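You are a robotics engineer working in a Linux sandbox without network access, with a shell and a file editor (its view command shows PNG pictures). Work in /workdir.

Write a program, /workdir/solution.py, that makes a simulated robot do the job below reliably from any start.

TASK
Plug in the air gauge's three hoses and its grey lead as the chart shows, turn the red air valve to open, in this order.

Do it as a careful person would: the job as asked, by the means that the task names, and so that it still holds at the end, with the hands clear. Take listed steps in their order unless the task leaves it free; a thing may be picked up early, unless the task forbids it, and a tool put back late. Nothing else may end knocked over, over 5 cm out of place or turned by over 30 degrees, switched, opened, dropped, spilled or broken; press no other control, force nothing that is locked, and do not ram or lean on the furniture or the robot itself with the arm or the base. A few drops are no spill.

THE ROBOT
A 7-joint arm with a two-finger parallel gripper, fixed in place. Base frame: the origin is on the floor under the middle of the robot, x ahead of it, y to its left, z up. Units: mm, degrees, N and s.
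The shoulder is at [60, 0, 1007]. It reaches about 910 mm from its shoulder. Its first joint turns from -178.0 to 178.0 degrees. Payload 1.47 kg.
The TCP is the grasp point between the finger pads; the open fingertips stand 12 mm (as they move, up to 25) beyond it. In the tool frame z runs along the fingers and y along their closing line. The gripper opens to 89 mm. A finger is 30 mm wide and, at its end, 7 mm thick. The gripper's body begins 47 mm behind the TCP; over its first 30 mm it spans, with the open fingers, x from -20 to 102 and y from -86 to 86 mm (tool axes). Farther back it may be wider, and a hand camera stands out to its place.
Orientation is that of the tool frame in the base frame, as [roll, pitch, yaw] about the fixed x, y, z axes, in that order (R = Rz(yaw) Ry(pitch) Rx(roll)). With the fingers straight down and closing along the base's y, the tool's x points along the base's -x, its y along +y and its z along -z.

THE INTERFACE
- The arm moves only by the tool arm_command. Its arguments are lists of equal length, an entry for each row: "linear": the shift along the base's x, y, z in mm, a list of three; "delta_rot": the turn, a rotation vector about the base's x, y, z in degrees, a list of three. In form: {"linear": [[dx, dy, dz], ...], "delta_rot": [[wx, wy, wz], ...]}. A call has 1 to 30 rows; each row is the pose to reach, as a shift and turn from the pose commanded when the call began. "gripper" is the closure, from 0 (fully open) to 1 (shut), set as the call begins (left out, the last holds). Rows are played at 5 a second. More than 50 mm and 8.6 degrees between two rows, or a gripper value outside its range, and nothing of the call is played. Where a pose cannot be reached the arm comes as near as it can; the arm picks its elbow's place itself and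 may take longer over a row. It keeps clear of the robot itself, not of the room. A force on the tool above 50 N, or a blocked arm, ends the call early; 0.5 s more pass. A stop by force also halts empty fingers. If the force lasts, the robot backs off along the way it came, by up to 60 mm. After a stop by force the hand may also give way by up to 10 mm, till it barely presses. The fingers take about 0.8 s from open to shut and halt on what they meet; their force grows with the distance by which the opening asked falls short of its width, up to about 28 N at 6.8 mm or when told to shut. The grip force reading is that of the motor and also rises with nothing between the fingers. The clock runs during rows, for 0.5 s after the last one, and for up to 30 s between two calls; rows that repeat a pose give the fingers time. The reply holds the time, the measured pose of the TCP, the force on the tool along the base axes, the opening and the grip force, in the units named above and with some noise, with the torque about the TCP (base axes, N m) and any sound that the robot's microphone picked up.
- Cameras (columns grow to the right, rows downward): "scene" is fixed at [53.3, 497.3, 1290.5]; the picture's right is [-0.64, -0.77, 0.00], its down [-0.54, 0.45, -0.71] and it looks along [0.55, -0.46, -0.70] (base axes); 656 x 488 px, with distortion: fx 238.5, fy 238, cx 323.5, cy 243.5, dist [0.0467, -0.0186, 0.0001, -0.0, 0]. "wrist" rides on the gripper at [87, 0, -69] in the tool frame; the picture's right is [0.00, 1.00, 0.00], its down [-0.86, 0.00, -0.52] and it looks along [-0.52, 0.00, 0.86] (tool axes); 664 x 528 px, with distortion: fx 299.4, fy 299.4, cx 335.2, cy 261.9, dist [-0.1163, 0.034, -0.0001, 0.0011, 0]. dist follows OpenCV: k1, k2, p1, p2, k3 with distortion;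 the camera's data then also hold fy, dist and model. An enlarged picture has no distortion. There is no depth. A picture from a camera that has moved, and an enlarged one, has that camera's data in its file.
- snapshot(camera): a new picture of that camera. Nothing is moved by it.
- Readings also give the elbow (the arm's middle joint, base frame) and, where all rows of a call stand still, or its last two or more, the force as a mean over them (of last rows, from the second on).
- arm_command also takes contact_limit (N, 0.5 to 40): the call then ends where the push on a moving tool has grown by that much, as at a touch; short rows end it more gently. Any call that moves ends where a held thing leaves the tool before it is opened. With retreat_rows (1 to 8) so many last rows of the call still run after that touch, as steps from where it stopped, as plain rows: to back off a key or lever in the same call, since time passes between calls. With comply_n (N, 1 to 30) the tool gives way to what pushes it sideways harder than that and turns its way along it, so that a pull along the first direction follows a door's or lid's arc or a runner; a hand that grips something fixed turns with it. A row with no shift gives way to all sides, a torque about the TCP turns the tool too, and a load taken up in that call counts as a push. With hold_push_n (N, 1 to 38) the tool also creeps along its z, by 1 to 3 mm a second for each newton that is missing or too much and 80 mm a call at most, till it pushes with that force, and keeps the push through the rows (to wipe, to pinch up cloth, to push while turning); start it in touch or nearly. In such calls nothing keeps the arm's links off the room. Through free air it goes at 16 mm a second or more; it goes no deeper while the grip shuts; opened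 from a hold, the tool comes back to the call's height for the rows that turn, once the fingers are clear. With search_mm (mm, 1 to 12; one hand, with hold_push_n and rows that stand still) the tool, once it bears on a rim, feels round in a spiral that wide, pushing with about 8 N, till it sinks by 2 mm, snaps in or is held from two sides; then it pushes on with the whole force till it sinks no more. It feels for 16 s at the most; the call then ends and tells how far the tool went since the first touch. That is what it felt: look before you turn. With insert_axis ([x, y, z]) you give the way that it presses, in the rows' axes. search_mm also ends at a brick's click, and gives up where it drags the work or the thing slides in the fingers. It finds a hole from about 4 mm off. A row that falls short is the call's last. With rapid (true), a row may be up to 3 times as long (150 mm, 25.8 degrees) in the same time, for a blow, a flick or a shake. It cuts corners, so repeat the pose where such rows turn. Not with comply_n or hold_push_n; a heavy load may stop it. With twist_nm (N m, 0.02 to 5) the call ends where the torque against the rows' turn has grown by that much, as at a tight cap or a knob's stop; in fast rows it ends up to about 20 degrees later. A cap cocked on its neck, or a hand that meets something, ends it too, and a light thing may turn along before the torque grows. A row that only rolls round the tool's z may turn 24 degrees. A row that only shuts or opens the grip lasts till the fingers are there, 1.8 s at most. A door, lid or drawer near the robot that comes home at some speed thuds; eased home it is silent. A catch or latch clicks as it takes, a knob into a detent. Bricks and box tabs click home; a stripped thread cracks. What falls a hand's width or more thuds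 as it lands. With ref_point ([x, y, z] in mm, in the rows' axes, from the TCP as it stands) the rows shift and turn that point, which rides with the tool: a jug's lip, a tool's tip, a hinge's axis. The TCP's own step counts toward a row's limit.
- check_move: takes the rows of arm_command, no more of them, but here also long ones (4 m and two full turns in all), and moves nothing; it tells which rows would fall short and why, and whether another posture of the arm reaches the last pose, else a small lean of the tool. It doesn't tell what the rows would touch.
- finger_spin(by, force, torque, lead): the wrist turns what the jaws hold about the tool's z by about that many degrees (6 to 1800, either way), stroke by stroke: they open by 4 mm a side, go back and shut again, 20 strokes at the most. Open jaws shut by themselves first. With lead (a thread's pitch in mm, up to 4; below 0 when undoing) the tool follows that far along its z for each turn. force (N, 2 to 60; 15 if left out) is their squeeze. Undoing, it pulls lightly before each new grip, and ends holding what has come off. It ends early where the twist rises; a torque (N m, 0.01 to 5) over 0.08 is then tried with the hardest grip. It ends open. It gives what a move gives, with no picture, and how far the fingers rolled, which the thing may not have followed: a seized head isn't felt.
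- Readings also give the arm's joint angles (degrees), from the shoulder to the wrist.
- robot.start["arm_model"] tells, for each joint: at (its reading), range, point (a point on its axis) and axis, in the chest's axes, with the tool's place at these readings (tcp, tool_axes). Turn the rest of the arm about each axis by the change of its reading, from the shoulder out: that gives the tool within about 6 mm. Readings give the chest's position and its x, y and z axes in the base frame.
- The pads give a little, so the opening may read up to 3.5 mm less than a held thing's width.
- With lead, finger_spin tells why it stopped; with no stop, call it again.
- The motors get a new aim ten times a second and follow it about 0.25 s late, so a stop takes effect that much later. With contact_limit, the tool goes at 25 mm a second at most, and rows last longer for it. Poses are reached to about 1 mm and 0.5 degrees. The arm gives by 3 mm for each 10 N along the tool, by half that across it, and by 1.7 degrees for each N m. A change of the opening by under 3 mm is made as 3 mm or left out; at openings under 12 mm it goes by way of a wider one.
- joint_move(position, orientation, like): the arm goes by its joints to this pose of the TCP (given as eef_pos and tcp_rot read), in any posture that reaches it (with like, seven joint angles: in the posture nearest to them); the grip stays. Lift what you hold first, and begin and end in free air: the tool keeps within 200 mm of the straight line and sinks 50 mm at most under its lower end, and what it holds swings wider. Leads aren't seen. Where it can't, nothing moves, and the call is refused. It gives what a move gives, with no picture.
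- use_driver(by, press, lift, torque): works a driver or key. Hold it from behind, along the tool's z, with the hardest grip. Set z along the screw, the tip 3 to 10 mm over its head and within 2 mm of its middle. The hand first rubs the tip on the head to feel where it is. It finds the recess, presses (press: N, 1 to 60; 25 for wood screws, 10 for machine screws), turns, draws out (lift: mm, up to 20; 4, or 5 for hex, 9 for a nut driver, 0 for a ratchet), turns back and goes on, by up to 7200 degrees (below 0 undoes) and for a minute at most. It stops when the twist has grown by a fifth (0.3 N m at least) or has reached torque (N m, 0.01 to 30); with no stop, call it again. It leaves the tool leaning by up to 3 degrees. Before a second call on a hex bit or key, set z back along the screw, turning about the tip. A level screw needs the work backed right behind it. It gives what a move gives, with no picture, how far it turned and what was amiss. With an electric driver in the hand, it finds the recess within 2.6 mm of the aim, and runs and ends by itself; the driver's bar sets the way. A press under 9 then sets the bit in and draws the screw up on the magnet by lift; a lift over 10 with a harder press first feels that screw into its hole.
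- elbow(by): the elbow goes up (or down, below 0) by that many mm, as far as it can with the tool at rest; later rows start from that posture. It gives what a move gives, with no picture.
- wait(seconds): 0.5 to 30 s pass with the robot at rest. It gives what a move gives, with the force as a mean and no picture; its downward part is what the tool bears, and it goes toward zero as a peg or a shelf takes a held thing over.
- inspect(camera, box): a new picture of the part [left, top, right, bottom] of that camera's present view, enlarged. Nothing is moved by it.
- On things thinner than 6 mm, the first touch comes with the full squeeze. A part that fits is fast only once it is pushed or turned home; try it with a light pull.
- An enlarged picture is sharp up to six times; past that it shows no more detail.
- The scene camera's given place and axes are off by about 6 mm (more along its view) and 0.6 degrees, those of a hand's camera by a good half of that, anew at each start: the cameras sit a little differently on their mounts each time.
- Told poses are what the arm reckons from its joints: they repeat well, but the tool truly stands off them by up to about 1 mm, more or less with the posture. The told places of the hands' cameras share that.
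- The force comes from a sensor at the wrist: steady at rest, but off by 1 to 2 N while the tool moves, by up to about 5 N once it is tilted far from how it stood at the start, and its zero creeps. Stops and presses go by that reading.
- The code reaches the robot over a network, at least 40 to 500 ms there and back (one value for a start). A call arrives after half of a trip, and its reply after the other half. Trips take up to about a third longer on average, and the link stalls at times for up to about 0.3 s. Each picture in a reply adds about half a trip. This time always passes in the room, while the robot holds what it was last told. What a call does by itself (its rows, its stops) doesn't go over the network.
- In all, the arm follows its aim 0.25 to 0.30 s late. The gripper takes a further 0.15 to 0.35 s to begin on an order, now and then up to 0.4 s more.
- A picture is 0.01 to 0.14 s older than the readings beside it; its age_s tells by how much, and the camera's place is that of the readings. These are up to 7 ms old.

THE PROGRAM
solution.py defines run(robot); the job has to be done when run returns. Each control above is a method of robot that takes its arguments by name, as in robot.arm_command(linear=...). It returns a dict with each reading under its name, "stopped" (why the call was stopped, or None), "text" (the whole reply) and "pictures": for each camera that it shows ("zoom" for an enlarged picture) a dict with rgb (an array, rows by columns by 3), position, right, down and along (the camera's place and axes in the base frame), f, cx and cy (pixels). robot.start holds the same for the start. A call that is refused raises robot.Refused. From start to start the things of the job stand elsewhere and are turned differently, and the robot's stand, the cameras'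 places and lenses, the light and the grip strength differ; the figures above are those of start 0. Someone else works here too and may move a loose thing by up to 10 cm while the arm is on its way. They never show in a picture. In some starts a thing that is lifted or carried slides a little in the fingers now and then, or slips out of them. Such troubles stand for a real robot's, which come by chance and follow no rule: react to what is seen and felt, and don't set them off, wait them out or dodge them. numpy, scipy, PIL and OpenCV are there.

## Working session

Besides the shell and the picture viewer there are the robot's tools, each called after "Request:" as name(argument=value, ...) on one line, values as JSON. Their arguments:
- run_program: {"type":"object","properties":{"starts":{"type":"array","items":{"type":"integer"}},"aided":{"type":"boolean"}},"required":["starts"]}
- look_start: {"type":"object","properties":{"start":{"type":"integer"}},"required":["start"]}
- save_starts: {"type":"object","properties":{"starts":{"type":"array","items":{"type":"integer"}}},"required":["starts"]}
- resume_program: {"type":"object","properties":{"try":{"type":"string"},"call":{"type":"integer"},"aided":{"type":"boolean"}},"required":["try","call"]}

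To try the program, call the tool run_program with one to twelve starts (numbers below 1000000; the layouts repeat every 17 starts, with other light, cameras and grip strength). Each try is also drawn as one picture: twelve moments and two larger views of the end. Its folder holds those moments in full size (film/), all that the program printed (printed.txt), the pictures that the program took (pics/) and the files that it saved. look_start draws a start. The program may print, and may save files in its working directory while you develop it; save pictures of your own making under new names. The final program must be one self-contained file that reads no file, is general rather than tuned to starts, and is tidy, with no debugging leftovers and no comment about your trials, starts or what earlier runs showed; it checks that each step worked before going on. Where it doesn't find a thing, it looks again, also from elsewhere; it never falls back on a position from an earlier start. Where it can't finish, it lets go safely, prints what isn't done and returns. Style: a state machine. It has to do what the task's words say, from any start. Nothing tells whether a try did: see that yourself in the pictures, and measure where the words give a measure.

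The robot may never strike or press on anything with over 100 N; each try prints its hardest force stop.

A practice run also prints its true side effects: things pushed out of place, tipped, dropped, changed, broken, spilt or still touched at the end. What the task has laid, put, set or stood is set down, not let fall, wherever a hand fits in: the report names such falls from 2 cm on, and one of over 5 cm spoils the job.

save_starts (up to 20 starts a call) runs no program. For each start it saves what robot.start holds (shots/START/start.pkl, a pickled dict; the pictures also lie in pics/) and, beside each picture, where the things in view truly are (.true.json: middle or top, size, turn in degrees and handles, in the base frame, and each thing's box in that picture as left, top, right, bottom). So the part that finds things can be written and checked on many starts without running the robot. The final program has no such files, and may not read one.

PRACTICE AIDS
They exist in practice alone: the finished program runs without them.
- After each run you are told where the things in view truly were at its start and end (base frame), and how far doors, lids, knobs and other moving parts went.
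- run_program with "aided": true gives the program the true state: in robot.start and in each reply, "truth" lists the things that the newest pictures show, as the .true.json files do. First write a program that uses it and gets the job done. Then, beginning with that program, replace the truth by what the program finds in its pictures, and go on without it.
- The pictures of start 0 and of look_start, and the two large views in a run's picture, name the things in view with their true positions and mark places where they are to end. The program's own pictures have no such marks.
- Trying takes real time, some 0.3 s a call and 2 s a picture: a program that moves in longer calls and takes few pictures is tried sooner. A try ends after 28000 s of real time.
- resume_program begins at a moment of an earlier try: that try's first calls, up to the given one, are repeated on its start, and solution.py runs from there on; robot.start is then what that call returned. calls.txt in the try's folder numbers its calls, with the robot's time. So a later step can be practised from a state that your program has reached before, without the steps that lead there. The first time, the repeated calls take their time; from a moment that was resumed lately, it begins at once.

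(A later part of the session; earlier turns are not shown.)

```bash
cd /workdir && cat dev/t_end.py; python3 dev/t_end.py runs/043*; ls runs/043_start706 runs/043_start706/film; sed -n 1330,1629p solution.py
```

```text
import sys,glob,json; sys.path.insert(0,'dev')
from lib import *
from cam import load
FR=json.load(open('dev/frames.json')); rows=[]
for d in sys.argv[1:]:
    s=int(d.split('start')[1]); h,o=FR[str(s%17)]; fr=Frame((*o,740),h-90)
    P=sorted(glob.glob(d+'/pics/*_wrist.png'),key=lambda f:int(f.split('/')[-1].split('_')[0]))
    V=[View(load(p),fr) for p in P[-4:]]
    tiles=[]
    for x in SOCKETS.values():
        v=min(V[1:],key=lambda v:abs(v.place[0]-x)); tiles.append(v.sample(v.rgb,sheet((x-24,14,40),(0.4,0,0),(0,-0.4,0),120,170)))
    tiles.append(V[0].sample(V[0].rgb,sheet(VALVE+(-55,55,0),(0.65,0,0),(0,-0.65,0),170,170)))
    im=np.hstack(tiles)[:,:,::-1].copy(); cv2.putText(im,str(s),(2,164),0,0.5,(255,255,255),1); rows.append(im)
cv2.imwrite('/tmp/m.png',np.vstack(rows))
runs/043_start706:
calls.txt
film
film.png
pics
printed.txt
solution.py

runs/043_start706/film:
00_0s.png
01_42s.png
02_67s.png
03_109s.png
04_137s.png
05_192s.png
06_242s.png
07_337s.png
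08_418s.png
09_578s.png
10_678s.png
11_759s.png
        if angles[1] > 27 or abs(pose[4]) > 8 or clearance(hand, self.gaps).min() < 0:
            raise Trouble('the plug sits badly in the fingers')
        return self.enter

    # ------------------------------------------------------------ plugging in

    def pose_at(self, depth):
        """The pose that has the held plug's pin so deep in the socket."""
        return self.hold.pose_for(seat(self.socket) + self.socket_error + (depth - PIN_LENGTH) * INWARD)

    def from_home(self):
        """Where the held plug is, from where it would be if it were home."""
        return self.arm.tip + self.arm.axes @ self.hold.middle - seat(self.socket) - self.socket_error

    def depth(self):
        return self.from_home()[1] + PIN_LENGTH

    def advance(self, by):
        """A step into the socket that gives way sideways and keeps the plug straight."""
        mouth = seat(self.socket) + self.socket_error + BODY_FRONT * INWARD
        self.arm.steer(0.3 * self.arm.force * SIDEWAYS + by * INWARD, self.hold.angles, mouth)

    def ease(self):
        """Give way till the hand presses on nothing."""
        for _ in range(8):
            if np.linalg.norm(self.arm.force) < 2.5:
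                break
            self.advance(np.clip(0.4 * self.arm.force[1], -3.5, 3.5))

    def enter(self):
        """Get the pin past the socket's rim, by feel if it does not go straight in."""
        arm = self.arm
        tip, angles = self.pose_at(-14)
        arm.follow([(vec(tip[0], arm.tip[1] + 15, tip[2] + 6), angles), (tip, angles)], step=15)
        arm.follow([self.pose_at(-9)])
        arm.follow([self.pose_at(-4.5)])
        if self.depth() < -10:
            raise Trouble('the arm does not get to the socket')
        arm.tare()
        arm.heard = ''
        arm.follow([self.pose_at(-3), self.pose_at(8)], step=1.5, contact_limit=7.0)
        arm.nudge()
        for _ in range(4):
            if self.depth() > PAST_THE_RIM or -arm.force[1] > 8:
                break
            self.advance(2.0)
        if self.depth() < PAST_THE_RIM:
            self.ease()
            arm.nudge(rest=3, hold_push_n=10, search_mm=6, insert_axis=(arm.frame.axes @ INWARD).tolist())
            for _ in range(2):
                self.advance(0)
        return self.push_home if self.depth() > PAST_THE_RIM and self.holds_plug() else self.draw_back

    def draw_back(self):
        """Back away from the socket for another try."""
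        self.misses += 1
        if self.misses > 2:
            raise Trouble('the pin does not go into the socket')
        self.leave_socket()
        return self.take_aim

    def leave_socket(self):
        arm = self.arm
        clear = arm.tip - (self.depth() + 10) * INWARD
        arm.follow([(clear, arm.angles)], step=5)
        arm.follow([self.hold.pose_for(vec(SOCKETS[self.socket], LANE, CARRY_HEIGHT))], step=20)

    def push_home(self):
        """Push till the plug snaps in.  One that has done so before and goes no deeper now only seems to stand out."""
        arm, socket = self.arm, self.socket
        for _ in range(18):
            if 'snap' in arm.heard or -arm.force[1] > 27 or self.depth() > PIN_LENGTH + 2:
                break
            self.advance(2.5 if -arm.force[1] < 10 else 1.8)
        self.ease()
        if 'snap' in arm.heard:
            self.snapped.add(socket)
            self.allowed_gaps.setdefault(socket, 3.0)
        elif not self.grasp:
            self.allowed_gaps[socket] = max(self.gaps[socket] + 2, 3.0) if socket in self.snapped else 4.5
        if 'snap' in arm.heard or self.depth() > PIN_LENGTH - 2:
            return self.tug
        return self.let_go if self.depth() > 6 or not self.grasp else self.draw_back

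    def tug(self):
        """Try the plug with a light pull."""
        arm, error = self.arm, self.from_home()
        start = self.depth()
        for _ in range(8):
            self.advance(-0.9)
            if arm.force[1] > 4 or start - self.depth() > 3:
                break
        if start - self.depth() > 3 and self.misses < 2:
            self.misses += 1
            arm.heard = ''
            return self.push_home
        if self.grasp and 'snap' in arm.heard:
            self.socket_error += 0.5 * np.clip(error, -3, 3)
        self.ease()
        return self.let_go

    def take_in_socket(self):
        """Take a fresh, straight hold on a plug that is only part of the way in."""
        arm = self.arm
        self.grasp, self.hold = None, Hold(vec(8, 0, -3.5), vec(90, 9, 0))
        self.lean_to_reach()
        tip, angles = self.pose_at(PIN_LENGTH - self.gaps[self.socket])
        arm.travel(tip + 30 * UP, angles, opening=28)
        arm.settle(tip + 30 * UP, angles, within=1.0)
        if arm.touch_down(tip, beyond=0):
            raise Trouble('the fingers came down on something')
        arm.settle(tip, angles)
        arm.tare()
        arm.nudge(rest=4, opening=0)
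        if not self.holds_plug():
            raise Trouble(f'the fingers shut to {arm.opening:.1f} mm')
        arm.heard = ''
        return self.push_home

    # ------------------------------------------------------------ putting things down

    def errand(self, places, drawn):
        """Cost of places for the chosen plug, and of drawing its cord's other end along by so much."""
        plug, goal, other = self.plug, SOCKETS[self.socket], self.partner(self.socket)
        pull = self.overshoot(other)
        cost = np.abs(drawn - pull) / 12 if other in INNER_ENDS and other in self.loose else 0
        if pull:
            lie = {socket: self.loose[socket].cord[:35, 1].mean() for socket in OUTER_ENDS[:2] if socket in self.loose}
            return cost + np.abs(places[:, 1] - (-155 if lie[self.socket] == min(lie.values()) else -55)) / 30
        astray = np.abs(places[:, 0] - goal)
        return (cost + astray / 900 + over(astray, max(abs(plug.place[0] - goal), 20), 30)
                + over(-span(places - plug.place), -np.clip(25 * self.stubborn(self.socket), 30, 90), 6))

    def better_place(self):
        """Shift and turn from the present grasp to where its plug is easy to take."""
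        other = self.partner(self.socket)
        far_end = (seat(other) + BOOT_BACK * INWARD if other in self.gaps
                   else self.loose[other].place if other in self.loose else self.plug.cord[-1])
        return Planner(self.arm, self.bench, self.gaps, self.bad_holds).shift_for(self.grasp, far_end, self.errand)

    def sight_hold(self):
        """Bring the planned hold onto its cord, which may arch and shows its true run only from above."""
        for _ in range(2):
            grasp = self.grasp
            run = self.look_closely().run_near(self.plug.colour, grasp.point, grasp.angles[0], 40 if grasp.arc else 6)
            if run is None:
                self.spoil_hold(f'the {self.plug.colour} cord is no longer where it was')
            point, yaw = run
            if grasp.arc:
                self.grasp = grasp.moved(point, yaw if abs(yaw - grasp.angles[0]) > 10 else grasp.angles[0])
            if span(point - grasp.point) < 10:
                break

    def take_hold(self):
        self.sight_hold()
        grasp = self.grasp
        if clearance(grasp.tip + hand_points(grasp.opening) @ grasp.axes.T, self.gaps).min() < 0:
            self.spoil_hold('no clear hold on the cord')
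        self.close_on(grasp)
        if self.arm.opening < 2:
            self.spoil_hold('the fingers shut on nothing')

    def shift(self):
        """Move a plug to a better place on the bench."""
        arm = self.arm
        move, turning = self.better_place()
        self.take_hold()
        lift = (75 if self.stubborn(self.socket) > 2 else 32) * UP
        start, end, angles = arm.tip, arm.tip + move, arm.angles + (turning, 0, 0)
        off_the_wall = vec(start[0], min(start[1], max(end[1], LANE)), start[2]) if self.gaps else start
        arm.follow([(start + lift, arm.angles), (off_the_wall + lift, arm.angles), (end + lift, angles)], step=18)
        return self.set_down

    def tether(self):
        """Where a hauled cord is rooted, and how far from there the hand can go along the middle of the bench."""
        root = vec(*self.plug.cord[-1, :2], SOCKET_HEIGHT * (self.partner(self.socket) in self.gaps))
        length, across = 0.95 * np.linalg.norm(self.grasp.point - root), self.bench.edge + HAUL_IN - root[1]
        return root, math.sqrt(max(length ** 2 - across ** 2, 80 ** 2))

    def haul(self):
        """Take a cord where it hangs over the bench's edge, and lift it till its plug is in."""
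        arm, arc = self.arm, self.grasp.arc
        self.sight_hold()
        point, yaw = self.grasp.point, self.grasp.angles[0]
        slope = heading(yaw)[1]
        if arc and abs(slope) > 0.6:
            along = np.clip((self.bench.edge + 13 - point[1]) / slope, -30, 30)
            self.grasp = self.grasp.moved(point + along * heading(yaw), yaw)
        self.take_hold()
        start, angles, (root, scope) = arm.tip, arm.angles, self.tether()
        rise = min(scope, arc + 80 - root[2], 240 - root[2])
        leeway = math.sqrt(scope ** 2 - rise ** 2)
        top = vec(root[0] + np.clip(start[0] - root[0], -leeway, leeway), self.bench.edge + HAUL_IN, root[2] + rise)
        arm.follow([(start + (top - start) * (0.4, 0.4, 0.65), angles), (top, angles)], contact_limit=7.0)
        return self.lay_in

    def lay_in(self):
        """Lay a hauled cord along the bench; if its plug has landed, in a hairpin bend that leaves it there."""
        arm, top, (root, scope) = self.arm, self.arm.tip, self.tether()
        side = -self.outer_side(self.socket)
        landed = top[2] < self.grasp.arc + 45
        end = vec(root[0] + 0.9 * side * scope if landed else top[0], self.bench.edge + HAUL_IN, 35)
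        to_the_plug = self.grasp.angles[0] + 180 * (heading(self.grasp.angles[0])[1] > 0)
        yaw, outward = arm.angles[0] + wrap(90 - 80 * side - to_the_plug), bearing(end - arm.shoulder)
        turned = vec(np.clip(yaw, outward - 148, outward + 148), 0, 0)
        arm.follow([(top + (end - top) * part, turned) for part in ((0.25, 1, 0.14), (0.7, 1, 0.45), 1)], step=14)
        return self.set_down

    def put_down(self):
        """Lay the held plug on a free part of the bench, near where it came from."""
        arm = self.arm
        if abs(self.from_home()[0]) < 10 and self.depth() > -20:
            self.leave_socket()
        move, turning = self.better_place()
        angles = vec(self.grasp.angles[0] + turning, np.clip(self.hold.angles[1], 5, 15), 0)
        self.hold = None
        arm.follow([(vec(*(self.grasp.point + move)[:2], CARRY_HEIGHT), angles)], step=22)
        return self.set_down

    def set_down(self):
        """Lower what is held onto the bench, wherever the hand has got to."""
        arm = self.arm
        tip = vec(*arm.tip[:2], corner_drop(arm.axes, arm.opening) + 1.5)
        if arm.tip[2] > tip[2] + 40:
            arm.follow([(tip + 30 * UP, arm.angles)], step=16)
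        arm.touch_down(tip, beyond=0)
        return self.let_go

    def let_go(self):
        arm = self.arm
        self.hold = None
        if arm.shut:
            arm.nudge(rest=3, opening=max(arm.opening + 12, 18))
        if arm.tip[2] < TRAVEL_HEIGHT + 20:
            clear = arm.tip - 20 * arm.axes[:, 2]
            arm.follow([(clear, arm.angles)])
            roomy = clearance(clear + hand_points(50) @ arm.axes.T, self.gaps).min() > 25
            arm.follow([(vec(*clear[:2], TRAVEL_HEIGHT + 40), arm.angles)], step=25, opening=50 if roomy else None)
        return self.shake_off if np.linalg.norm(arm.load) > 4 else self.look

    def shake_off(self):
        """Slacken a cord that is caught round a finger, till it slips off."""
        arm = self.arm
        for opening in (12, 50, 12):
            slack = arm.tip + 40 * arm.load / np.linalg.norm(arm.load)
            slack[1] = min(slack[1], -70)
            arm.follow([(vec(*slack[:2], 90), arm.angles)], step=20, opening=opening)
            arm.follow([(vec(*slack[:2], TRAVEL_HEIGHT + 90), arm.angles)], contact_limit=6.0)
            if np.linalg.norm(arm.load) < 4:
                break
        return self.look

    def recover(self):
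        if not self.surveyed:
            return self.find_bench
        return self.put_down if self.hold and self.grasp and self.arm.opening > 2 else self.let_go

    # ------------------------------------------------------------ the valve

    def look_at_valve(self):
        arm = self.arm
        for place in ((0, 85, 270), (-40, 60, 250)):
            arm.travel(vec(*arm.tip[:2], max(arm.tip[2], 150)), arm.angles)
            arm.aim_camera(vec(*place), (90, 25, 0), 40)
            self.lever = find_lever(arm.view())
            if self.lever is not None:
                break
        else:
            raise Trouble('the valve does not show')
        self.valve_open = abs(self.lever - VALVE_OPEN) < 5
        if self.valve_open:
            return self.look
        self.valve_turns += 1
        return self.turn_valve if self.valve_turns < 5 else self.report

    def turn_valve(self):
        arm, tip = self.arm, VALVE - 8 * UP
        start, end = vec(self.lever, 15, 0), vec(VALVE_OPEN + 2, 15, 0)
        arm.follow([(tip + 50 * UP, start), (tip + 24 * UP, start)], opening=40)
        if arm.touch_down(tip, beyond=0):
            raise Trouble('the fingers came down on the valve')
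        arm.nudge(rest=5, opening=0)
        if arm.opening < 6:
            raise Trouble('the fingers missed the lever')
        arm.follow([(arm.tip, start + (end - start) * k / 20) for k in range(1, 21)], twist_nm=0.8)
        arm.nudge(rest=4, opening=40)
        arm.follow([(arm.tip + 60 * UP, arm.angles)])
        return self.look_at_valve

    # ------------------------------------------------------------ the end

    def report(self):
        for socket in self.unfinished():
            print(f'not done: no plug is home in {socket}')
        print('all is plugged in and the air is on' if self.valve_open and not self.unfinished()
              else 'not done: the air valve is not open' if not self.valve_open else 'the air is on')


def run(robot):
    Job(robot).run()
```

View /tmp/m.png

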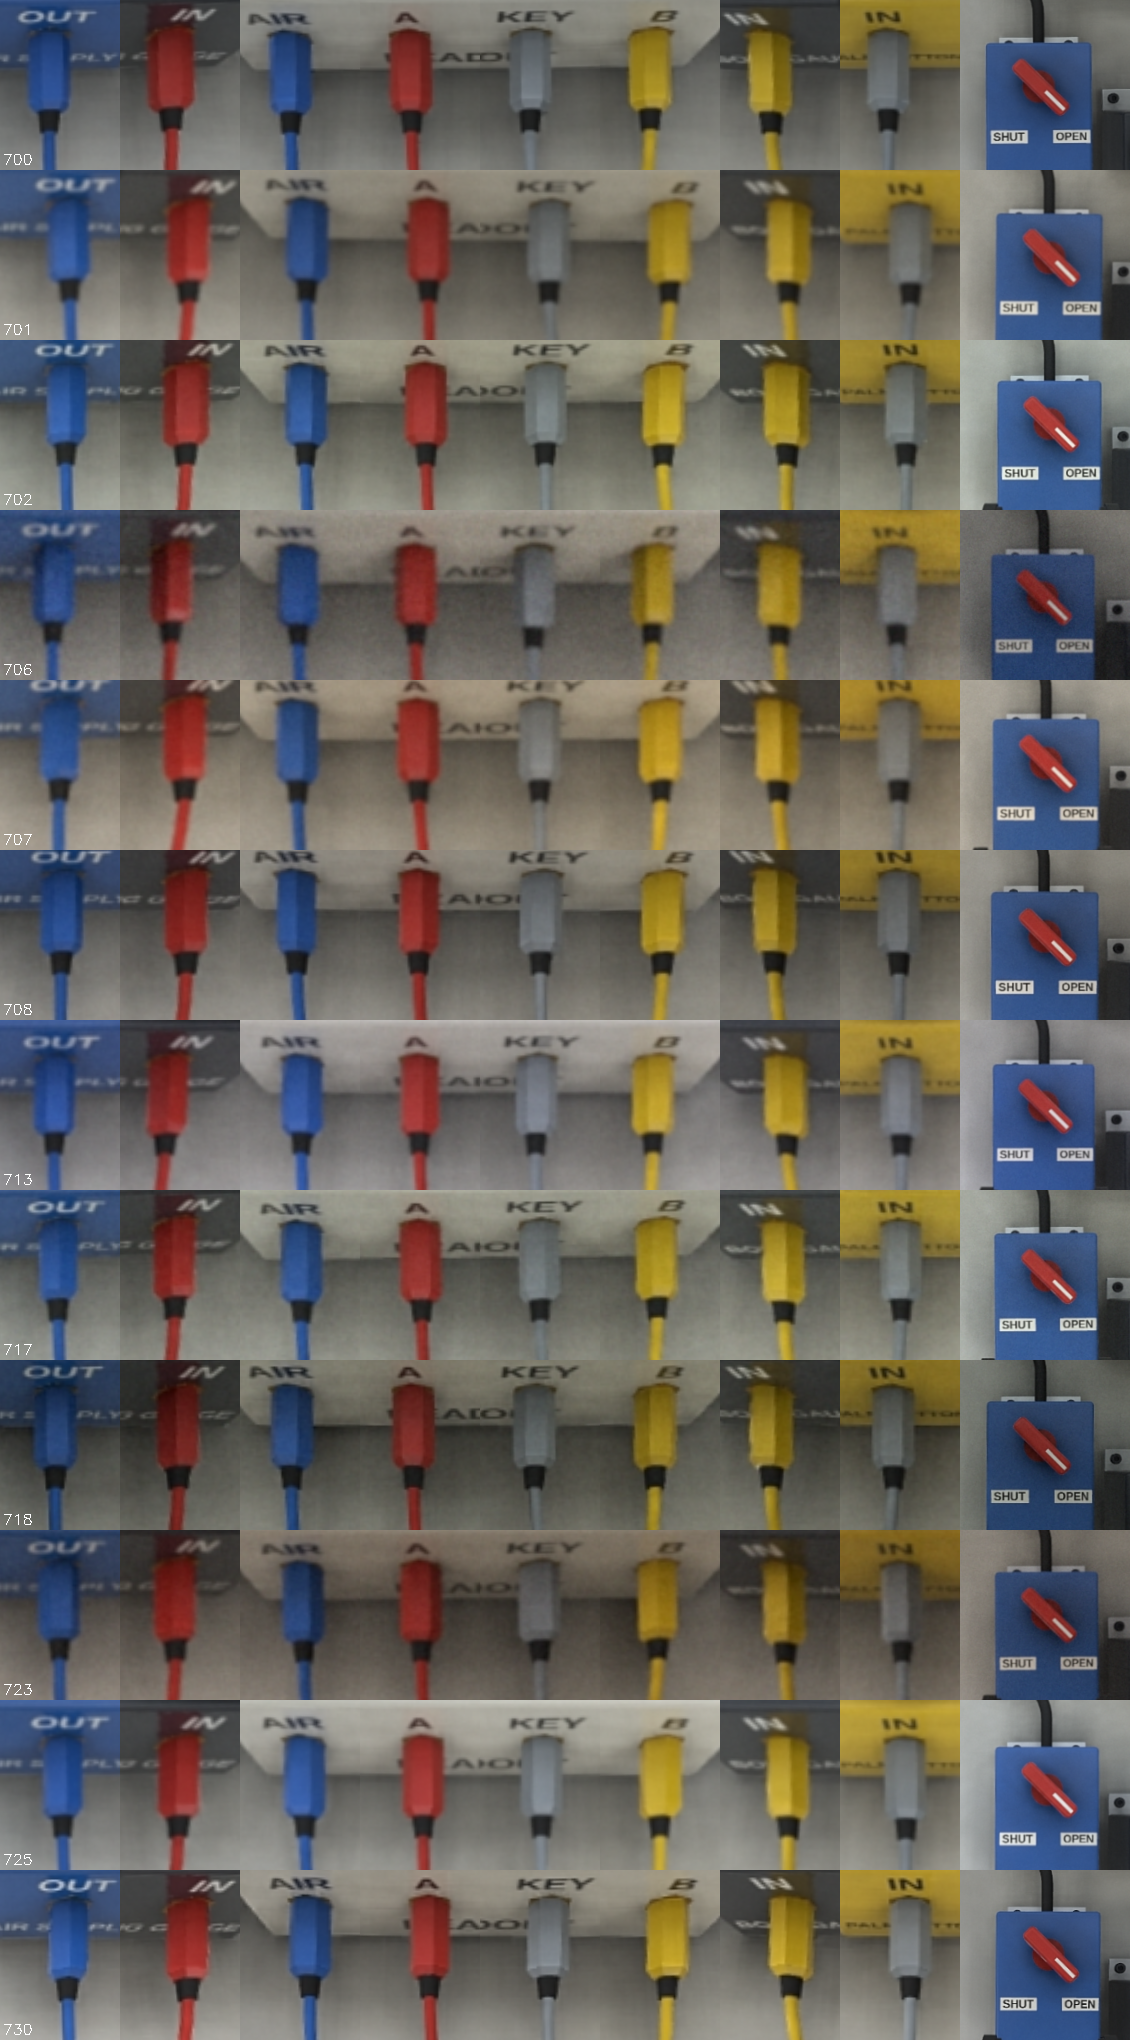

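View /workdir/runs/043_start702/film.png

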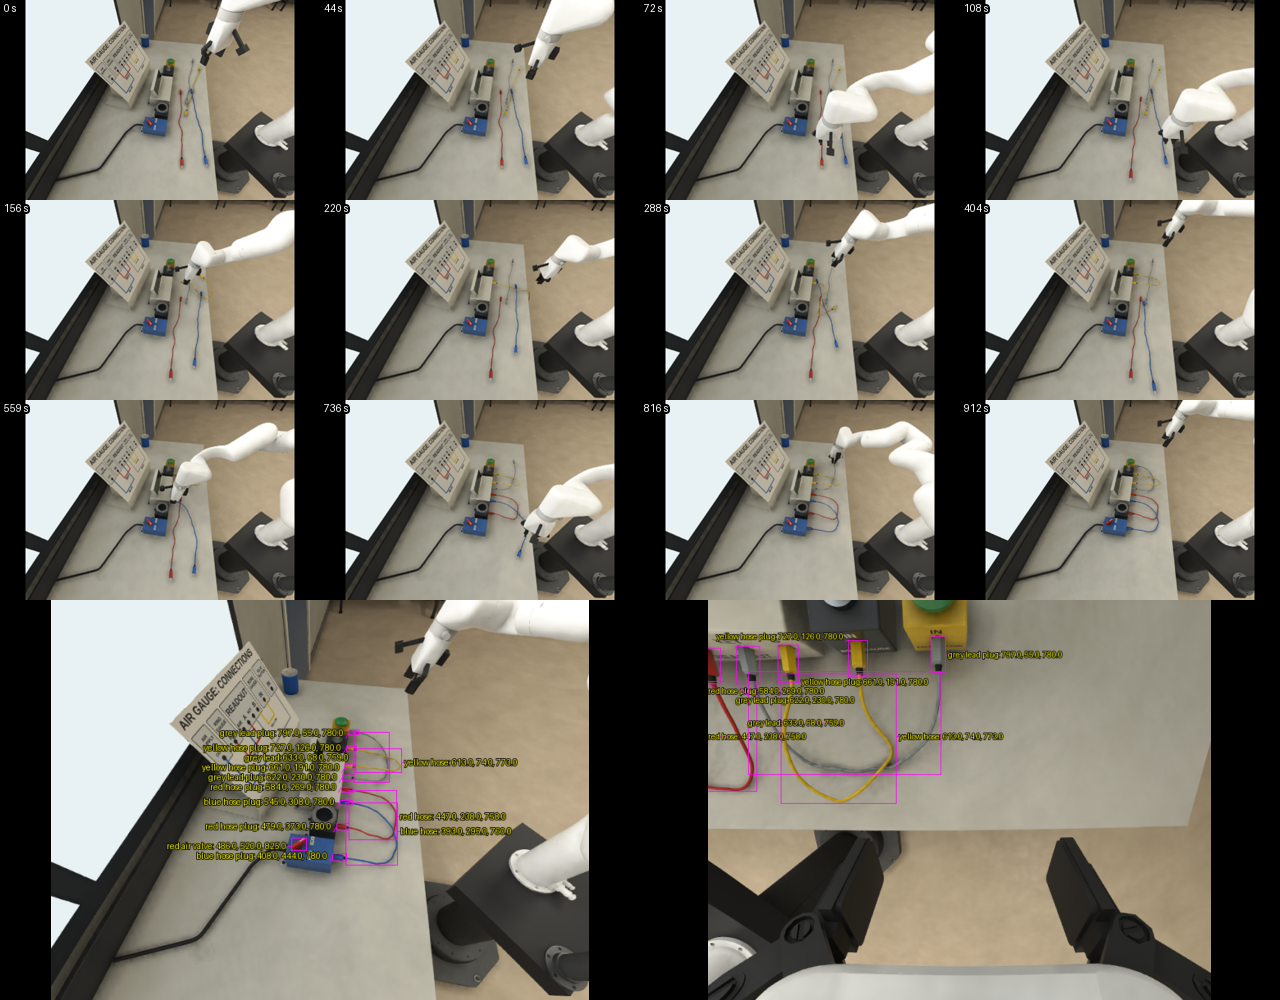

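```bash
cd /workdir && head -5 runs/043_start706/calls.txt | cut -c1-400; grep -c . runs/043_start706/calls.txt; grep -n -i "snap\b\|heard" runs/043_start706/calls.txt | head; ls runs/043_start706/pics | wc -l; ls runs/043_start706/pics | tr '\n' ' ' | cut -c1-1500; cat dev/t_seat.py; sed -n 383,500p solution.py
```

```text
1 3.2 s joint_move
2 5.4 s arm_command
3 5.5 s snapshot
4 8.0 s arm_command
5 8.1 s snapshot
486
158
000_scene.json 000_scene.png 000_wrist.json 000_wrist.png 004_wrist.json 004_wrist.png 006_wrist.json 006_wrist.png 010_wrist.json 010_wrist.png 012_wrist.json 012_wrist.png 015_wrist.json 015_wrist.png 017_wrist.json 017_wrist.png 020_wrist.json 020_wrist.png 022_wrist.json 022_wrist.png 025_wrist.json 025_wrist.png 032_wrist.json 032_wrist.png 034_wrist.json 034_wrist.png 037_wrist.json 037_wrist.png 044_wrist.json 044_wrist.png 061_wrist.json 061_wrist.png 067_wrist.json 067_wrist.png 069_wrist.json 069_wrist.png 072_wrist.json 072_wrist.png 085_wrist.json 085_wrist.png 088_wrist.json 088_wrist.png 090_wrist.json 090_wrist.png 093_wrist.json 093_wrist.png 108_wrist.json 108_wrist.png 111_wrist.json 111_wrist.png 113_wrist.json 113_wrist.png 115_wrist.json 115_wrist.png 124_zoom.json 124_zoom.png 155_wrist.json 155_wrist.png 157_wrist.json 157_wrist.png 159_wrist.json 159_wrist.png 162_wrist.json 162_wrist.png 170_zoom.json 170_zoom.png 199_wrist.json 199_wrist.png 201_wrist.json 201_wrist.png 204_wrist.json 204_wrist.png 206_wrist.json 206_wrist.png 214_zoom.json 214_zoom.png 245_wrist.json 245_wrist.png 247_wrist.json 247_wrist.png 249_wrist.json 249_wrist.png 251_wrist.json 251_wrist.png 266_wrist.json 266_wrist.png 268_wrist.json 268_wrist.png 270_wrist.json 270_wrist.png 272_wrist.json 272_wrist.png 280_zoom.json 280_zoom.png 310_wrist.json 310_wrist.png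 312_wrist.json 312_wrist.png 315_wrist.json 315_wrist.png 317_wrist.json 317_wrist.png 324_zoom.json 324_zoom.png 35
import sys; sys.path.insert(0,'/workdir/dev')
from lib import *
import pickle,glob,cam,os
W={'supply OUT':'blue','readout AIR':'blue','ring gauge IN':'red','readout A':'red','readout B':'yellow','bore gauge IN':'yellow','readout KEY':'grey','palm button IN':'grey'}
rows=[]
for d in sys.argv[1:]:
    D=pickle.load(open(d+'/data.pkl','rb')); Z=sorted(glob.glob(d+'/pics/*.png'),key=lambda f:int(os.path.basename(f).split('_')[0]))[2:]
    L=[(f,i) for f,i in zip(Z,D) if i['state']=='look']
    for k in range(0,len(L)-2,9):
        i=L[k][1]; fr=Frame(*i['frame']); V=[View(cam.load(f),fr,i['mount']) for f,_ in L[k:k+3]]
        M=BenchMap(V,(-60,-200),(610,0),1.0,level=SOCKET_HEIGHT); T=sum((j['truth'] or [] for _,j in L[k:k+3]),[])
        out=[]
        for s,c in W.items():
            poses = vec(*seat(s)[:2], 90) + grid(np.arange(-3, 3.1, 1), np.arange(-16, 4.1, 0.5), (-4, 0, 4))
            g=M.seat_gap(s,c); t=[fr.from_base(t['centre']) for t in T if 'plug' in t['name'] and c in t['name']]; t=[p for p in t if abs(p[0]-SOCKETS[s])<6 and p[2]>30]
            out.append('%s %.2f/%s'%('  - ' if g is None else '%4.1f'%g,M.likeness(c,poses).max(),'%4.1f'%(-12-t[0][1]) if t else '  - '))
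        print(d[-1],' | '.join(out))
def seat(socket):
    """Middle of a plug that is home in this socket."""
    return vec(SOCKETS[socket], -BODY_FRONT, SOCKET_HEIGHT)


class BenchMap:
    """What lies at one level over the bench top, pieced together from the nearest of some views."""

    def __init__(self, views, low, high, cell, plugged=(), level=PLUG_AXIS):
        self.low, self.cell = np.array(low, float), cell
        columns, rows = np.ceil((np.array(high) - self.low) / cell).astype(int)
        plane = sheet((*low, level), (cell, 0, 0), (0, cell, 0), columns, rows)
        shade, nearest = np.zeros((rows, columns, 3), np.float32), np.full((rows, columns), np.inf)
        for view in views:
            free = unhidden(view)
            for x0, x1, y0, y1, top in BOXES:
                free[view.outline(grid((x0, x1), (y0, y1), (level, top)))] = 0
            for socket in plugged:
                free[view.outline(body_corners(seat(socket), 90, BOOT_BACK - 6, radius=12))] = 0
            shown = view.sample(free, plane) > 0
            distance = np.where(shown, np.linalg.norm(plane - view.place, axis=-1), np.inf)
            inside = shown & (plane[..., 1] > min(-235, high[1] - 60))
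            if inside.any():
                own = tint(view, plane)
                own -= np.median(own[inside & (distance <= np.percentile(distance[inside], 40))], axis=0)
                better = distance < nearest
                shade[better], nearest[better] = own[better], distance[better]
        self.shown = np.isfinite(nearest)
        bare = (np.abs(shade[..., 2] - shade[..., 0]) < 0.07) & (np.abs(shade.mean(2)) < 0.5) & self.shown
        beyond = np.flatnonzero((bare.sum(1) < 0.35 * self.shown.sum(1)) & (plane[:, 0, 1] < -180))
        self.edge = plane[beyond.max(), 0, 1] if len(beyond) else low[1]
        on_top = plane[..., 1:2] > self.edge + 4
        ground = np.where(on_top, colour_cast(shade * on_top, cell), colour_cast(shade, cell))
        self.shade = blur((shade - ground) * self.shown[..., None], 0.6 / cell)
        self.paints = {name: paint * self.shown for name, paint in cord_paints(self.shade).items()}

    def read(self, image, points):
        cells = (np.asarray(points)[..., :2] - self.low) / self.cell
        return ndimage.map_coordinates(image, [cells[..., 1], cells[..., 0]], order=1)

    def likeness(self, colour, poses):
        """How much each of the poses (x, y, yaw) looks like a plug of this colour."""
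        cos, sin = np.cos(np.radians(poses[:, 2:])), np.sin(np.radians(poses[:, 2:]))

        def mean(paint, along, across):
            a, b = grid(along, across).T
            points = np.stack([poses[:, :1] + a * cos - b * sin, poses[:, 1:2] + a * sin + b * cos], -1)
            return self.read(self.paints[paint], points).mean(1)

        body = np.linspace(-12, 10, 7)
        return (0.55 * mean(colour, body, (-7, -3.5, 0, 3.5, 7)) + 0.35 * mean('boot', (-23, -21, -19), (-2, 0, 2))
                + 0.1 * mean(colour, (-34, -30), (-1, 1)) - 0.25 * mean(colour, body, (-10.5, 10.5))
                - 0.15 * mean(colour, (14.5, 18), (-7, 7)) - 0.1 * mean(colour, (-22, -19), (-8, 8)))

    def plugs(self, colour):
        """What looks like a plug of this colour, the likeliest first."""
        blobs = disc_mean(self.paints[colour], 0, 8 / self.cell)
        found = []
        for _ in range(5):
            row, column = np.unravel_index(np.argmax(blobs), blobs.shape)
            if blobs[row, column] < 0.4:
                break
            cv2.circle(blobs, (int(column), int(row)), round(20 / self.cell), 0, -1)
            pose = vec(*(self.low + self.cell * vec(column, row)), 0)
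            for shifts, turns in ((np.arange(-12, 13, 3), np.arange(-180, 180, 12)),
                                  (np.arange(-3, 3.1, 1), np.arange(-12, 13, 3)),
                                  (np.arange(-1, 1.1, 0.33), np.arange(-4, 4.1, 1))):
                poses = pose + grid(shifts, shifts, turns)
                scores = self.likeness(colour, poses)
                pose = poses[scores > scores.max() - 0.004].mean(0) if len(turns) < 20 else poses[np.argmax(scores)]
            found.append(Plug(colour, pose[:2], wrap(pose[2]), scores.max()))
        distinct = []
        for plug in sorted(found, key=lambda p: -p.score):
            if plug.score > 0.45 and all(np.linalg.norm(plug.place - p.place) > 14 for p in distinct):
                plug.cord = self.trace(plug)
                distinct.append(plug)
        return distinct

    def seat_gap(self, socket, colour):
        """How far a plug of this colour stands out from home in the socket; None if there is none."""
        poses = vec(*seat(socket)[:2], 90) + grid(np.arange(-3, 3.1, 1), np.arange(-13, 4.1, 0.5), (-4, 0, 4))
        scores = self.likeness(colour, poses)
        if scores.max() < 0.5:
            return None
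        return seat(socket)[1] - poses[scores > scores.max() - 0.01, 1].mean()

    def run_near(self, colour, point, yaw, within):
        """Where, and which way, a cord passes beside this point; None if it does not."""
        moves = grid(np.arange(-within, within + 0.1, 0.5), np.arange(-40, 41, 5))
        points, ways = point + moves[:, :1] * heading(yaw + 90), headings(yaw + moves[:, 1])
        paint = blur(self.paints[colour], 2 / self.cell)
        fits = np.mean([self.read(paint, points + ahead * ways) for ahead in range(-15, 16, 5)], 0)
        best = np.argmax(fits - np.abs(moves) @ (0.005, 0.001))
        return (points[best], yaw + moves[best, 1]) if fits[best] > 0.25 else None

    def trace(self, plug):
        """Points along a plug's cord, as far as it can be followed."""
        paint = blur(self.paints[plug.colour], 1.5 / self.cell)
        paths, ways, totals = plug.at(BOOT_BACK)[None, None, :2], vec(plug.yaw + 180), vec(0)
        best, best_total = paths[0], 0.0
        bends = vec(-24, -12, -5, 0, 5, 12, 24)
        for _ in range(round(CORD_LENGTH / CORD_STEP) - 1):
            new_ways = (ways[:, None] + bends).ravel()
            parents = np.repeat(np.arange(len(ways)), len(bends))
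            ends = paths[parents, -1] + CORD_STEP * headings(new_ways)[:, :2]
            gains = self.read(paint, ends) - 0.3 - np.tile((bends / 40) ** 2, len(ways))
            order = np.argsort(-(totals[parents] + gains))
            _, first = np.unique(np.round(np.c_[ends / 1.5, new_ways / 10][order]), axis=0, return_index=True)
            keep = order[np.sort(first)[:80]]
            paths = np.concatenate([paths[parents[keep]], ends[keep, None]], 1)
            ways, totals = new_ways[keep], totals[parents[keep]] + gains[keep]
            if totals[0] > best_total:
                best, best_total = paths[0], totals[0]
            elif totals[0] < best_total - 3:
                break
        return np.c_[best, np.full(len(best), 2.5)]

# ---------------------------------------------------------------- the plug in the fingers
```

```bash
cd /workdir && sed -n 609,795p solution.py; cat dev/x_full.py; cat dev/mkres.py
```

```text
class Trouble(Exception):
    """A step did not do what it should."""


class Arm:
    """The robot, spoken to in the bench frame.  A pose is the place of the point
    between the fingertips with the yaw, pitch and roll of attitude()."""

    def __init__(self, robot):
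        self.robot, self.reading, self.heard = robot, robot.start, ''
        self.frame, self.mount = Frame(), np.zeros(6)
        self.rest_force, self.idle_force, self.shut = np.zeros(3), np.zeros(3), False
        model = robot.start['arm_model']
        _, shoulder, _, elbow, _, wrist, flange = np.array(model['point'])
        self.shoulder_in_base = np.array(robot.start['chest position']) + shoulder @ robot.start['chest axes']
        self.stretch = np.linalg.norm(elbow - shoulder) + np.linalg.norm(wrist - elbow)
        self.hand_length = abs((model['tcp'] - wrist) @ model['axis'][6]) + FINGERTIP[2]
        self.wrist_offset = np.linalg.norm(np.cross(flange - wrist, model['axis'][6]))

    @property
    def shoulder(self):
        return self.frame.from_base(self.shoulder_in_base)

    @property
    def axes(self):
        return self.frame.axes.T @ Rotation.from_euler('xyz', self.reading['tcp_rot'], degrees=True).as_matrix()

    @property
    def tip(self):
        return self.frame.from_base(self.reading['eef_pos']) + self.axes @ FINGERTIP

    @property
    def angles(self):
        yaw, roll, pitch = Rotation.from_matrix(self.axes @ np.diag([1, -1, -1])).as_euler('ZXY', degrees=True)
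        return vec(self.unwind(yaw, self.tip), -pitch, roll)

    @property
    def opening(self):
        return self.reading['width']

    @property
    def force(self):
        """The force on the hand, over that at the last tare."""
        return self.frame.axes.T @ self.reading.get('mean force', self.reading['wrist_force']) - self.rest_force

    @property
    def load(self):
        """The force on the hand, over that on the empty hand in free air."""
        return self.force + self.rest_force - self.idle_force

    def spare_reach(self, tip, axes):
        """By how much the arm could still stretch at this pose."""
        wrist = tip - self.hand_length * axes[:, 2] - self.shoulder
        along = wrist @ axes[:, 2]
        return self.stretch - math.hypot(along, np.linalg.norm(wrist - along * axes[:, 2]) - self.wrist_offset)

    def unwind(self, yaw, place):
        """The same yaw, counted as the wrist's last joint has to reach it there."""
        outward = bearing(place - self.shoulder)
        return outward + wrap(yaw - outward)

    def note(self, reply):
        self.reading = reply
        self.heard += ' '.join(line for line in reply['text'].splitlines() if 'heard' in line)
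        return reply

    def rows(self, poses):
        tcp, axes = self.tip - self.axes @ FINGERTIP, self.axes
        turned = [(tip, attitude(*angles)) for tip, angles in poses]
        return {'linear': [(self.frame.axes @ (tip - to @ FINGERTIP - tcp)).tolist() for tip, to in turned],
                'delta_rot': [(self.frame.axes @ to_rotvec(to @ axes.T)).tolist() for _, to in turned]}

    def reaches(self, poses):
        return 'would fall short' not in self.robot.check_move(**self.rows(poses))

    def command(self, rows, opening=None, **options):
        if opening is not None:
            self.shut = opening == 0
            options['gripper'] = float(np.clip(1 - opening / FULL_OPENING, 0, 1))
        return self.note(self.robot.arm_command(**rows, **options))

    def follow(self, poses, step=42.0, opening=None, **options):
        """Pass through the poses in straight lines; true unless something stopped the arm."""
        path, (tip, angles) = [], (self.tip, self.angles)
        for to_tip, to_angles in poses:
            to_tip, to_angles = np.array(to_tip, float), np.array(to_angles, float)
            count = math.ceil(max(np.linalg.norm(to_tip - tip) / step, np.linalg.norm(to_angles - angles) / 7, 1))
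            path += [(tip + (to_tip - tip) * k / count, angles + (to_angles - angles) * k / count)
                     for k in range(1, count + 1)]
            tip, angles = to_tip, to_angles
        path.append(path[-1])
        while path:
            count = 1
            while count < min(len(path), 30) and np.linalg.norm(path[count][1] - self.angles) < 150:
                count += 1
            part, path = path[:count], path[count:]
            if self.command(self.rows(part), opening, **options)['stopped']:
                return False
            if path and np.linalg.norm(self.tip - part[-1][0]) > 6:
                return False
        return True

    def travel(self, tip, angles, opening=None, height=TRAVEL_HEIGHT):
        """Go to a pose over everything that is in front of the devices."""
        tip = np.array(tip, float)
        angles = vec(self.unwind(angles[0], tip), *angles[1:])
        poses = []
        if self.tip[2] < height - 5:
            poses.append((vec(*self.tip[:2], height), self.angles))
        if tip[2] < height:
            poses.append((vec(*tip[:2], height), angles))
        return self.follow(poses + [(tip, angles)], opening=opening) and np.linalg.norm(self.tip - tip) < 6

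    def slide(self, shifts, opening=None, **options):
        """Move the arm's aim through these shifts from where it is now."""
        linear = (np.array(shifts, float) @ self.frame.axes.T).tolist()
        return self.command({'linear': linear, 'delta_rot': [[0, 0, 0]] * len(linear)}, opening, **options)

    def nudge(self, shift=(0, 0, 0), rest=2, opening=None, **options):
        return self.slide([shift] * (1 + rest), opening, **options)

    def steer(self, shift, angles, about):
        """Shift the arm's aim, and turn it about a point by most of what the tool lacks of these angles."""
        lack = np.clip(0.7 * to_rotvec(attitude(*angles) @ self.axes.T), -2, 2)
        linear, turning, lever = (self.frame.axes @ v for v in (shift, lack, about - self.tip + self.axes @ FINGERTIP))
        self.command({'linear': [linear.tolist()] * 3, 'delta_rot': [turning.tolist()] * 3}, ref_point=lever.tolist())

    def touch_down(self, tip, beyond=5.0):
        """Sink on this place till the hand meets something."""
        self.tare()
        aside, height = (tip - self.tip) * (1, 1, 0), self.tip[2] - tip[2]
        depths = *np.arange(4, height - 7, 4), *np.arange(max(height - 6.5, 1), height + beyond, 1.5)
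        return bool(self.slide([aside - depth * UP for depth in depths], contact_limit=3.0)['stopped'])

    def tare(self):
        if 'mean force' not in self.reading:
            self.nudge()
        self.rest_force = self.rest_force + self.force

    def settle(self, tip, angles, within=0.5):
        for _ in range(3):
            if np.linalg.norm(self.tip - tip) < within and np.abs(self.angles - angles).max() < 0.7:
                break
            self.follow([(tip, angles)])

    def untwist(self):
        """Get the arm out of a wound-up posture, high up where its upper arm stands upright; true if it had to."""
        joints = self.reading['joint angles']
        if abs(joints[0]) < 140 and abs(joints[2]) < 70 and abs(joints[4]) < 90 and joints[5] > 0:
            return False
        outward = bearing(vec(250, 0, 0) - self.shoulder)
        pose = vec(*self.shoulder[:2], 300) + 420 * heading(outward), (outward, 0, 0)
        self.follow([(vec(*self.tip[:2], max(self.tip[2], 220)), self.angles), pose])
        self.note(self.robot.elbow(by=200))
        self.unfold(*pose)
        return True

    def unfold(self, tip, angles):
        """Go to a pose by the joints, ending with the elbow up and the wrist unwound; failing that, straight."""
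        axes = attitude(*angles)
        place = self.frame.to_base(tip - axes @ FINGERTIP)
        outward = bearing(place - self.shoulder_in_base)
        try:
            self.note(self.robot.joint_move(
                position=place.tolist(),
                orientation=Rotation.from_matrix(self.frame.axes @ axes).as_euler('xyz', degrees=True).tolist(),
                like=[outward, 0, 0, 100, 0, 90, wrap(outward - self.frame.yaw - angles[0])]))
        except self.robot.Refused:
            self.travel(tip, angles)

    def picture(self, camera='wrist'):
        return dict(self.robot.snapshot(camera=camera)['pictures'][camera], opening=self.opening)

    def view(self, picture=None):
        return View(picture or self.picture(), self.frame, self.mount)

    def view_of_fingers(self):
        """An enlarged view of what is between the fingertips."""
        column, row = View(self.robot.start['pictures']['wrist']).centre
        box = [round(edge) for edge in (column - 100, row - 45, column + 100, row + 140)]
        return self.view(self.robot.inspect(camera='wrist', box=box)['pictures']['zoom'])

    def aim_camera(self, place, angles, opening=FULL_OPENING):
        return self.travel(place + attitude(*angles) @ (FINGERTIP - CAMERA), angles, opening)

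# ---------------------------------------------------------------- planning grasps


import pickle
MOST_ROUNDS=26
_LOG=open('log.txt','w'); _DATA=[]
def _w(*a): print(*a,file=_LOG,flush=True)
def _f(x,n=1): return '['+' '.join(('%.'+str(n)+'f')%v for v in x)+']'
class _Spy:
    def __init__(s,robot): s._r=robot; s.start=robot.start; s.Refused=robot.Refused; s.job=None; s.n=0; s.truth=robot.start.get('truth'); s.state=''
    def __getattr__(s,name):
        f=getattr(s._r,name)
        def call(**k):
            r=f(**k); s.n+=1
            if r.get('pictures'):
                s.truth=r.get('truth'); j=s.job; a=j.arm
                info=dict(n=s.n,state=s.state,truth=s.truth,frame=(a.frame.origin,a.frame.yaw),mount=a.mount,tip=a.tip,axes=a.axes,opening=a.opening,held=j.hold.middle if j.hold else None,socket=j.socket,colour=j.plug.colour if j.plug else None,plugged=dict(j.gaps),shoulder=a.shoulder)
                _DATA.append(info); pickle.dump(_DATA,open('data.pkl','wb'))
            return r
        return call
_note=Arm.note
def _note2(self,reply):
    r=_note(self,reply); j=self.robot.job
    ex=[l[:70]+(l[70:120] if 'reach' in l else '') for l in reply['text'].splitlines() if 'short' in l or 'heard' in l]
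    _w('  #%d t%.0f'%(self.robot.n,reply['t']),_f(self.tip),_f(self.angles),'F',_f(self.force),'w',self.opening,('d %.1f e %s T %s'%(j.depth(),_f(j.from_home()[[0,2]]),_f(self.frame.axes.T@reply['torque'],2)) if j and j.hold and j.socket and j.depth()>-16 else ''),'J',_f(reply['joint angles'],0),(reply['stopped'] or '')[:60],*ex)
    return r
Arm.note=_note2
_best=EdgeFit.best
def _best2(self,m,p):
    r=_best(self,m,p); _w('   fit',_f(r[0]),round(r[1],2),'guess',_f(m),round(p,1)); return r
EdgeFit.best=_best2
def _wrapstate(name):
    f=getattr(Job,name)
    def g(self):
        spy=self.arm.robot; spy.state=name; gr=self.grasp
        _w('==',name,*([self.socket,self.plug.colour,_f(self.plug.place[:2],0),round(self.plug.yaw),'arc',gr.arc,_f(gr.angles,0),'open',gr.opening,'clutter',round(gr.clutter)] if name in('pick','shift','carry','haul') else [self.socket] if name=='take_in_socket' else []))
        try: r=f(self)
        except Exception as e: _w('!! TROUBLE',name,e); raise
        if name=='look' and self.bench is not None:
            im=draw_map(self.bench,self.loose.values(),0.5); cv2.putText(im,'#%d'%spy.n,(4,14),0,0.5,(255,255,255),1)
            for c,pair in WIRING.items():
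                for s in pair:
                    if s in self.gaps: cv2.circle(im,(int((SOCKETS[s]+380)*.5),48),4,{'blue':(255,80,0),'red':(0,0,255),'yellow':(0,220,255),'grey':(200,200,200)}[c],-1 if self.gaps[s]<3 else 1)
            cv2.imwrite('map%02d.png'%self.rounds,im); _w('   edge',self.bench.edge,'gaps',_f(self.gaps.values()),{s:(_f(p.place[:2],0),round(p.yaw),round(float(p.score),2)) for s,p in self.loose.items()})
        if name=='tug': _w('   socket_error',_f(self.socket_error))
        if name=='look_at_valve': _w('   lever',self.lever)
        if name=='touch_bench': _w('   frame',_f(self.arm.frame.origin),round(self.arm.frame.yaw,2),_f(self.arm.mount,2))
        return r
    g.__name__=name; setattr(Job,name,g)
for _n in 'find_bench look_round look_over survey look touch_bench choose pick carry take_aim enter draw_back push_home tug take_in_socket shift put_down set_down let_go recover shake_off lay_in haul look_at_valve turn_valve report'.split():
    if hasattr(Job,_n): _wrapstate(_n)
_sf=Planner.shift_for
def _sf2(self,g,far,e):
    r=_sf(self,g,far,e); _w('   move',_f(r[0][:2],0),r[1],'expect',_f(follow_hand(g,r[0][None],np.array([r[1]]))[0][0,:2],0)); return r
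Planner.shift_for=_sf2
def run(robot):
    spy=_Spy(robot); job=Job(spy); spy.job=job
    if 'RESUME' in globals(): RESUME(job)
    else: job.run()
# usage: mkres.py RUN CALL  -> writes dev/x_res.py (RESUME hook with that run's frame)
import sys,pickle,base64,re,numpy as np
d=sys.argv[1]; D=pickle.load(open(d+'/data.pkl','rb')); i=[x for x in D if x['n']<=int(sys.argv[2])][-1]
s=int(re.search(r'start(\d+)',d).group(1))%17; st=pickle.load(open(f'/workdir/shots/{s}/start.pkl','rb'))
keep={k:st[k] for k in ('arm_model','chest position','chest axes')}
body=sys.argv[3] if len(sys.argv)>3 else 'job.find_bench=lambda: job.let_go; job.find_bench.__name__="x"; job.run()'
open('/workdir/dev/x_res.py','w').write(f'''
_KEEP={keep!r}
_run=run
def run(robot):
    robot.start.update({{k:v for k,v in _KEEP.items() if k not in robot.start}})
    robot.start['pictures']=robot.snapshot(camera='wrist')['pictures']
    _run(robot)
def RESUME(job):
    job.arm.frame=Frame({i['frame'][0].tolist()},{float(i['frame'][1])}); job.arm.mount=np.array({i['mount'].tolist()}); job.surveyed=job.touched=True
    {body}
''')
```

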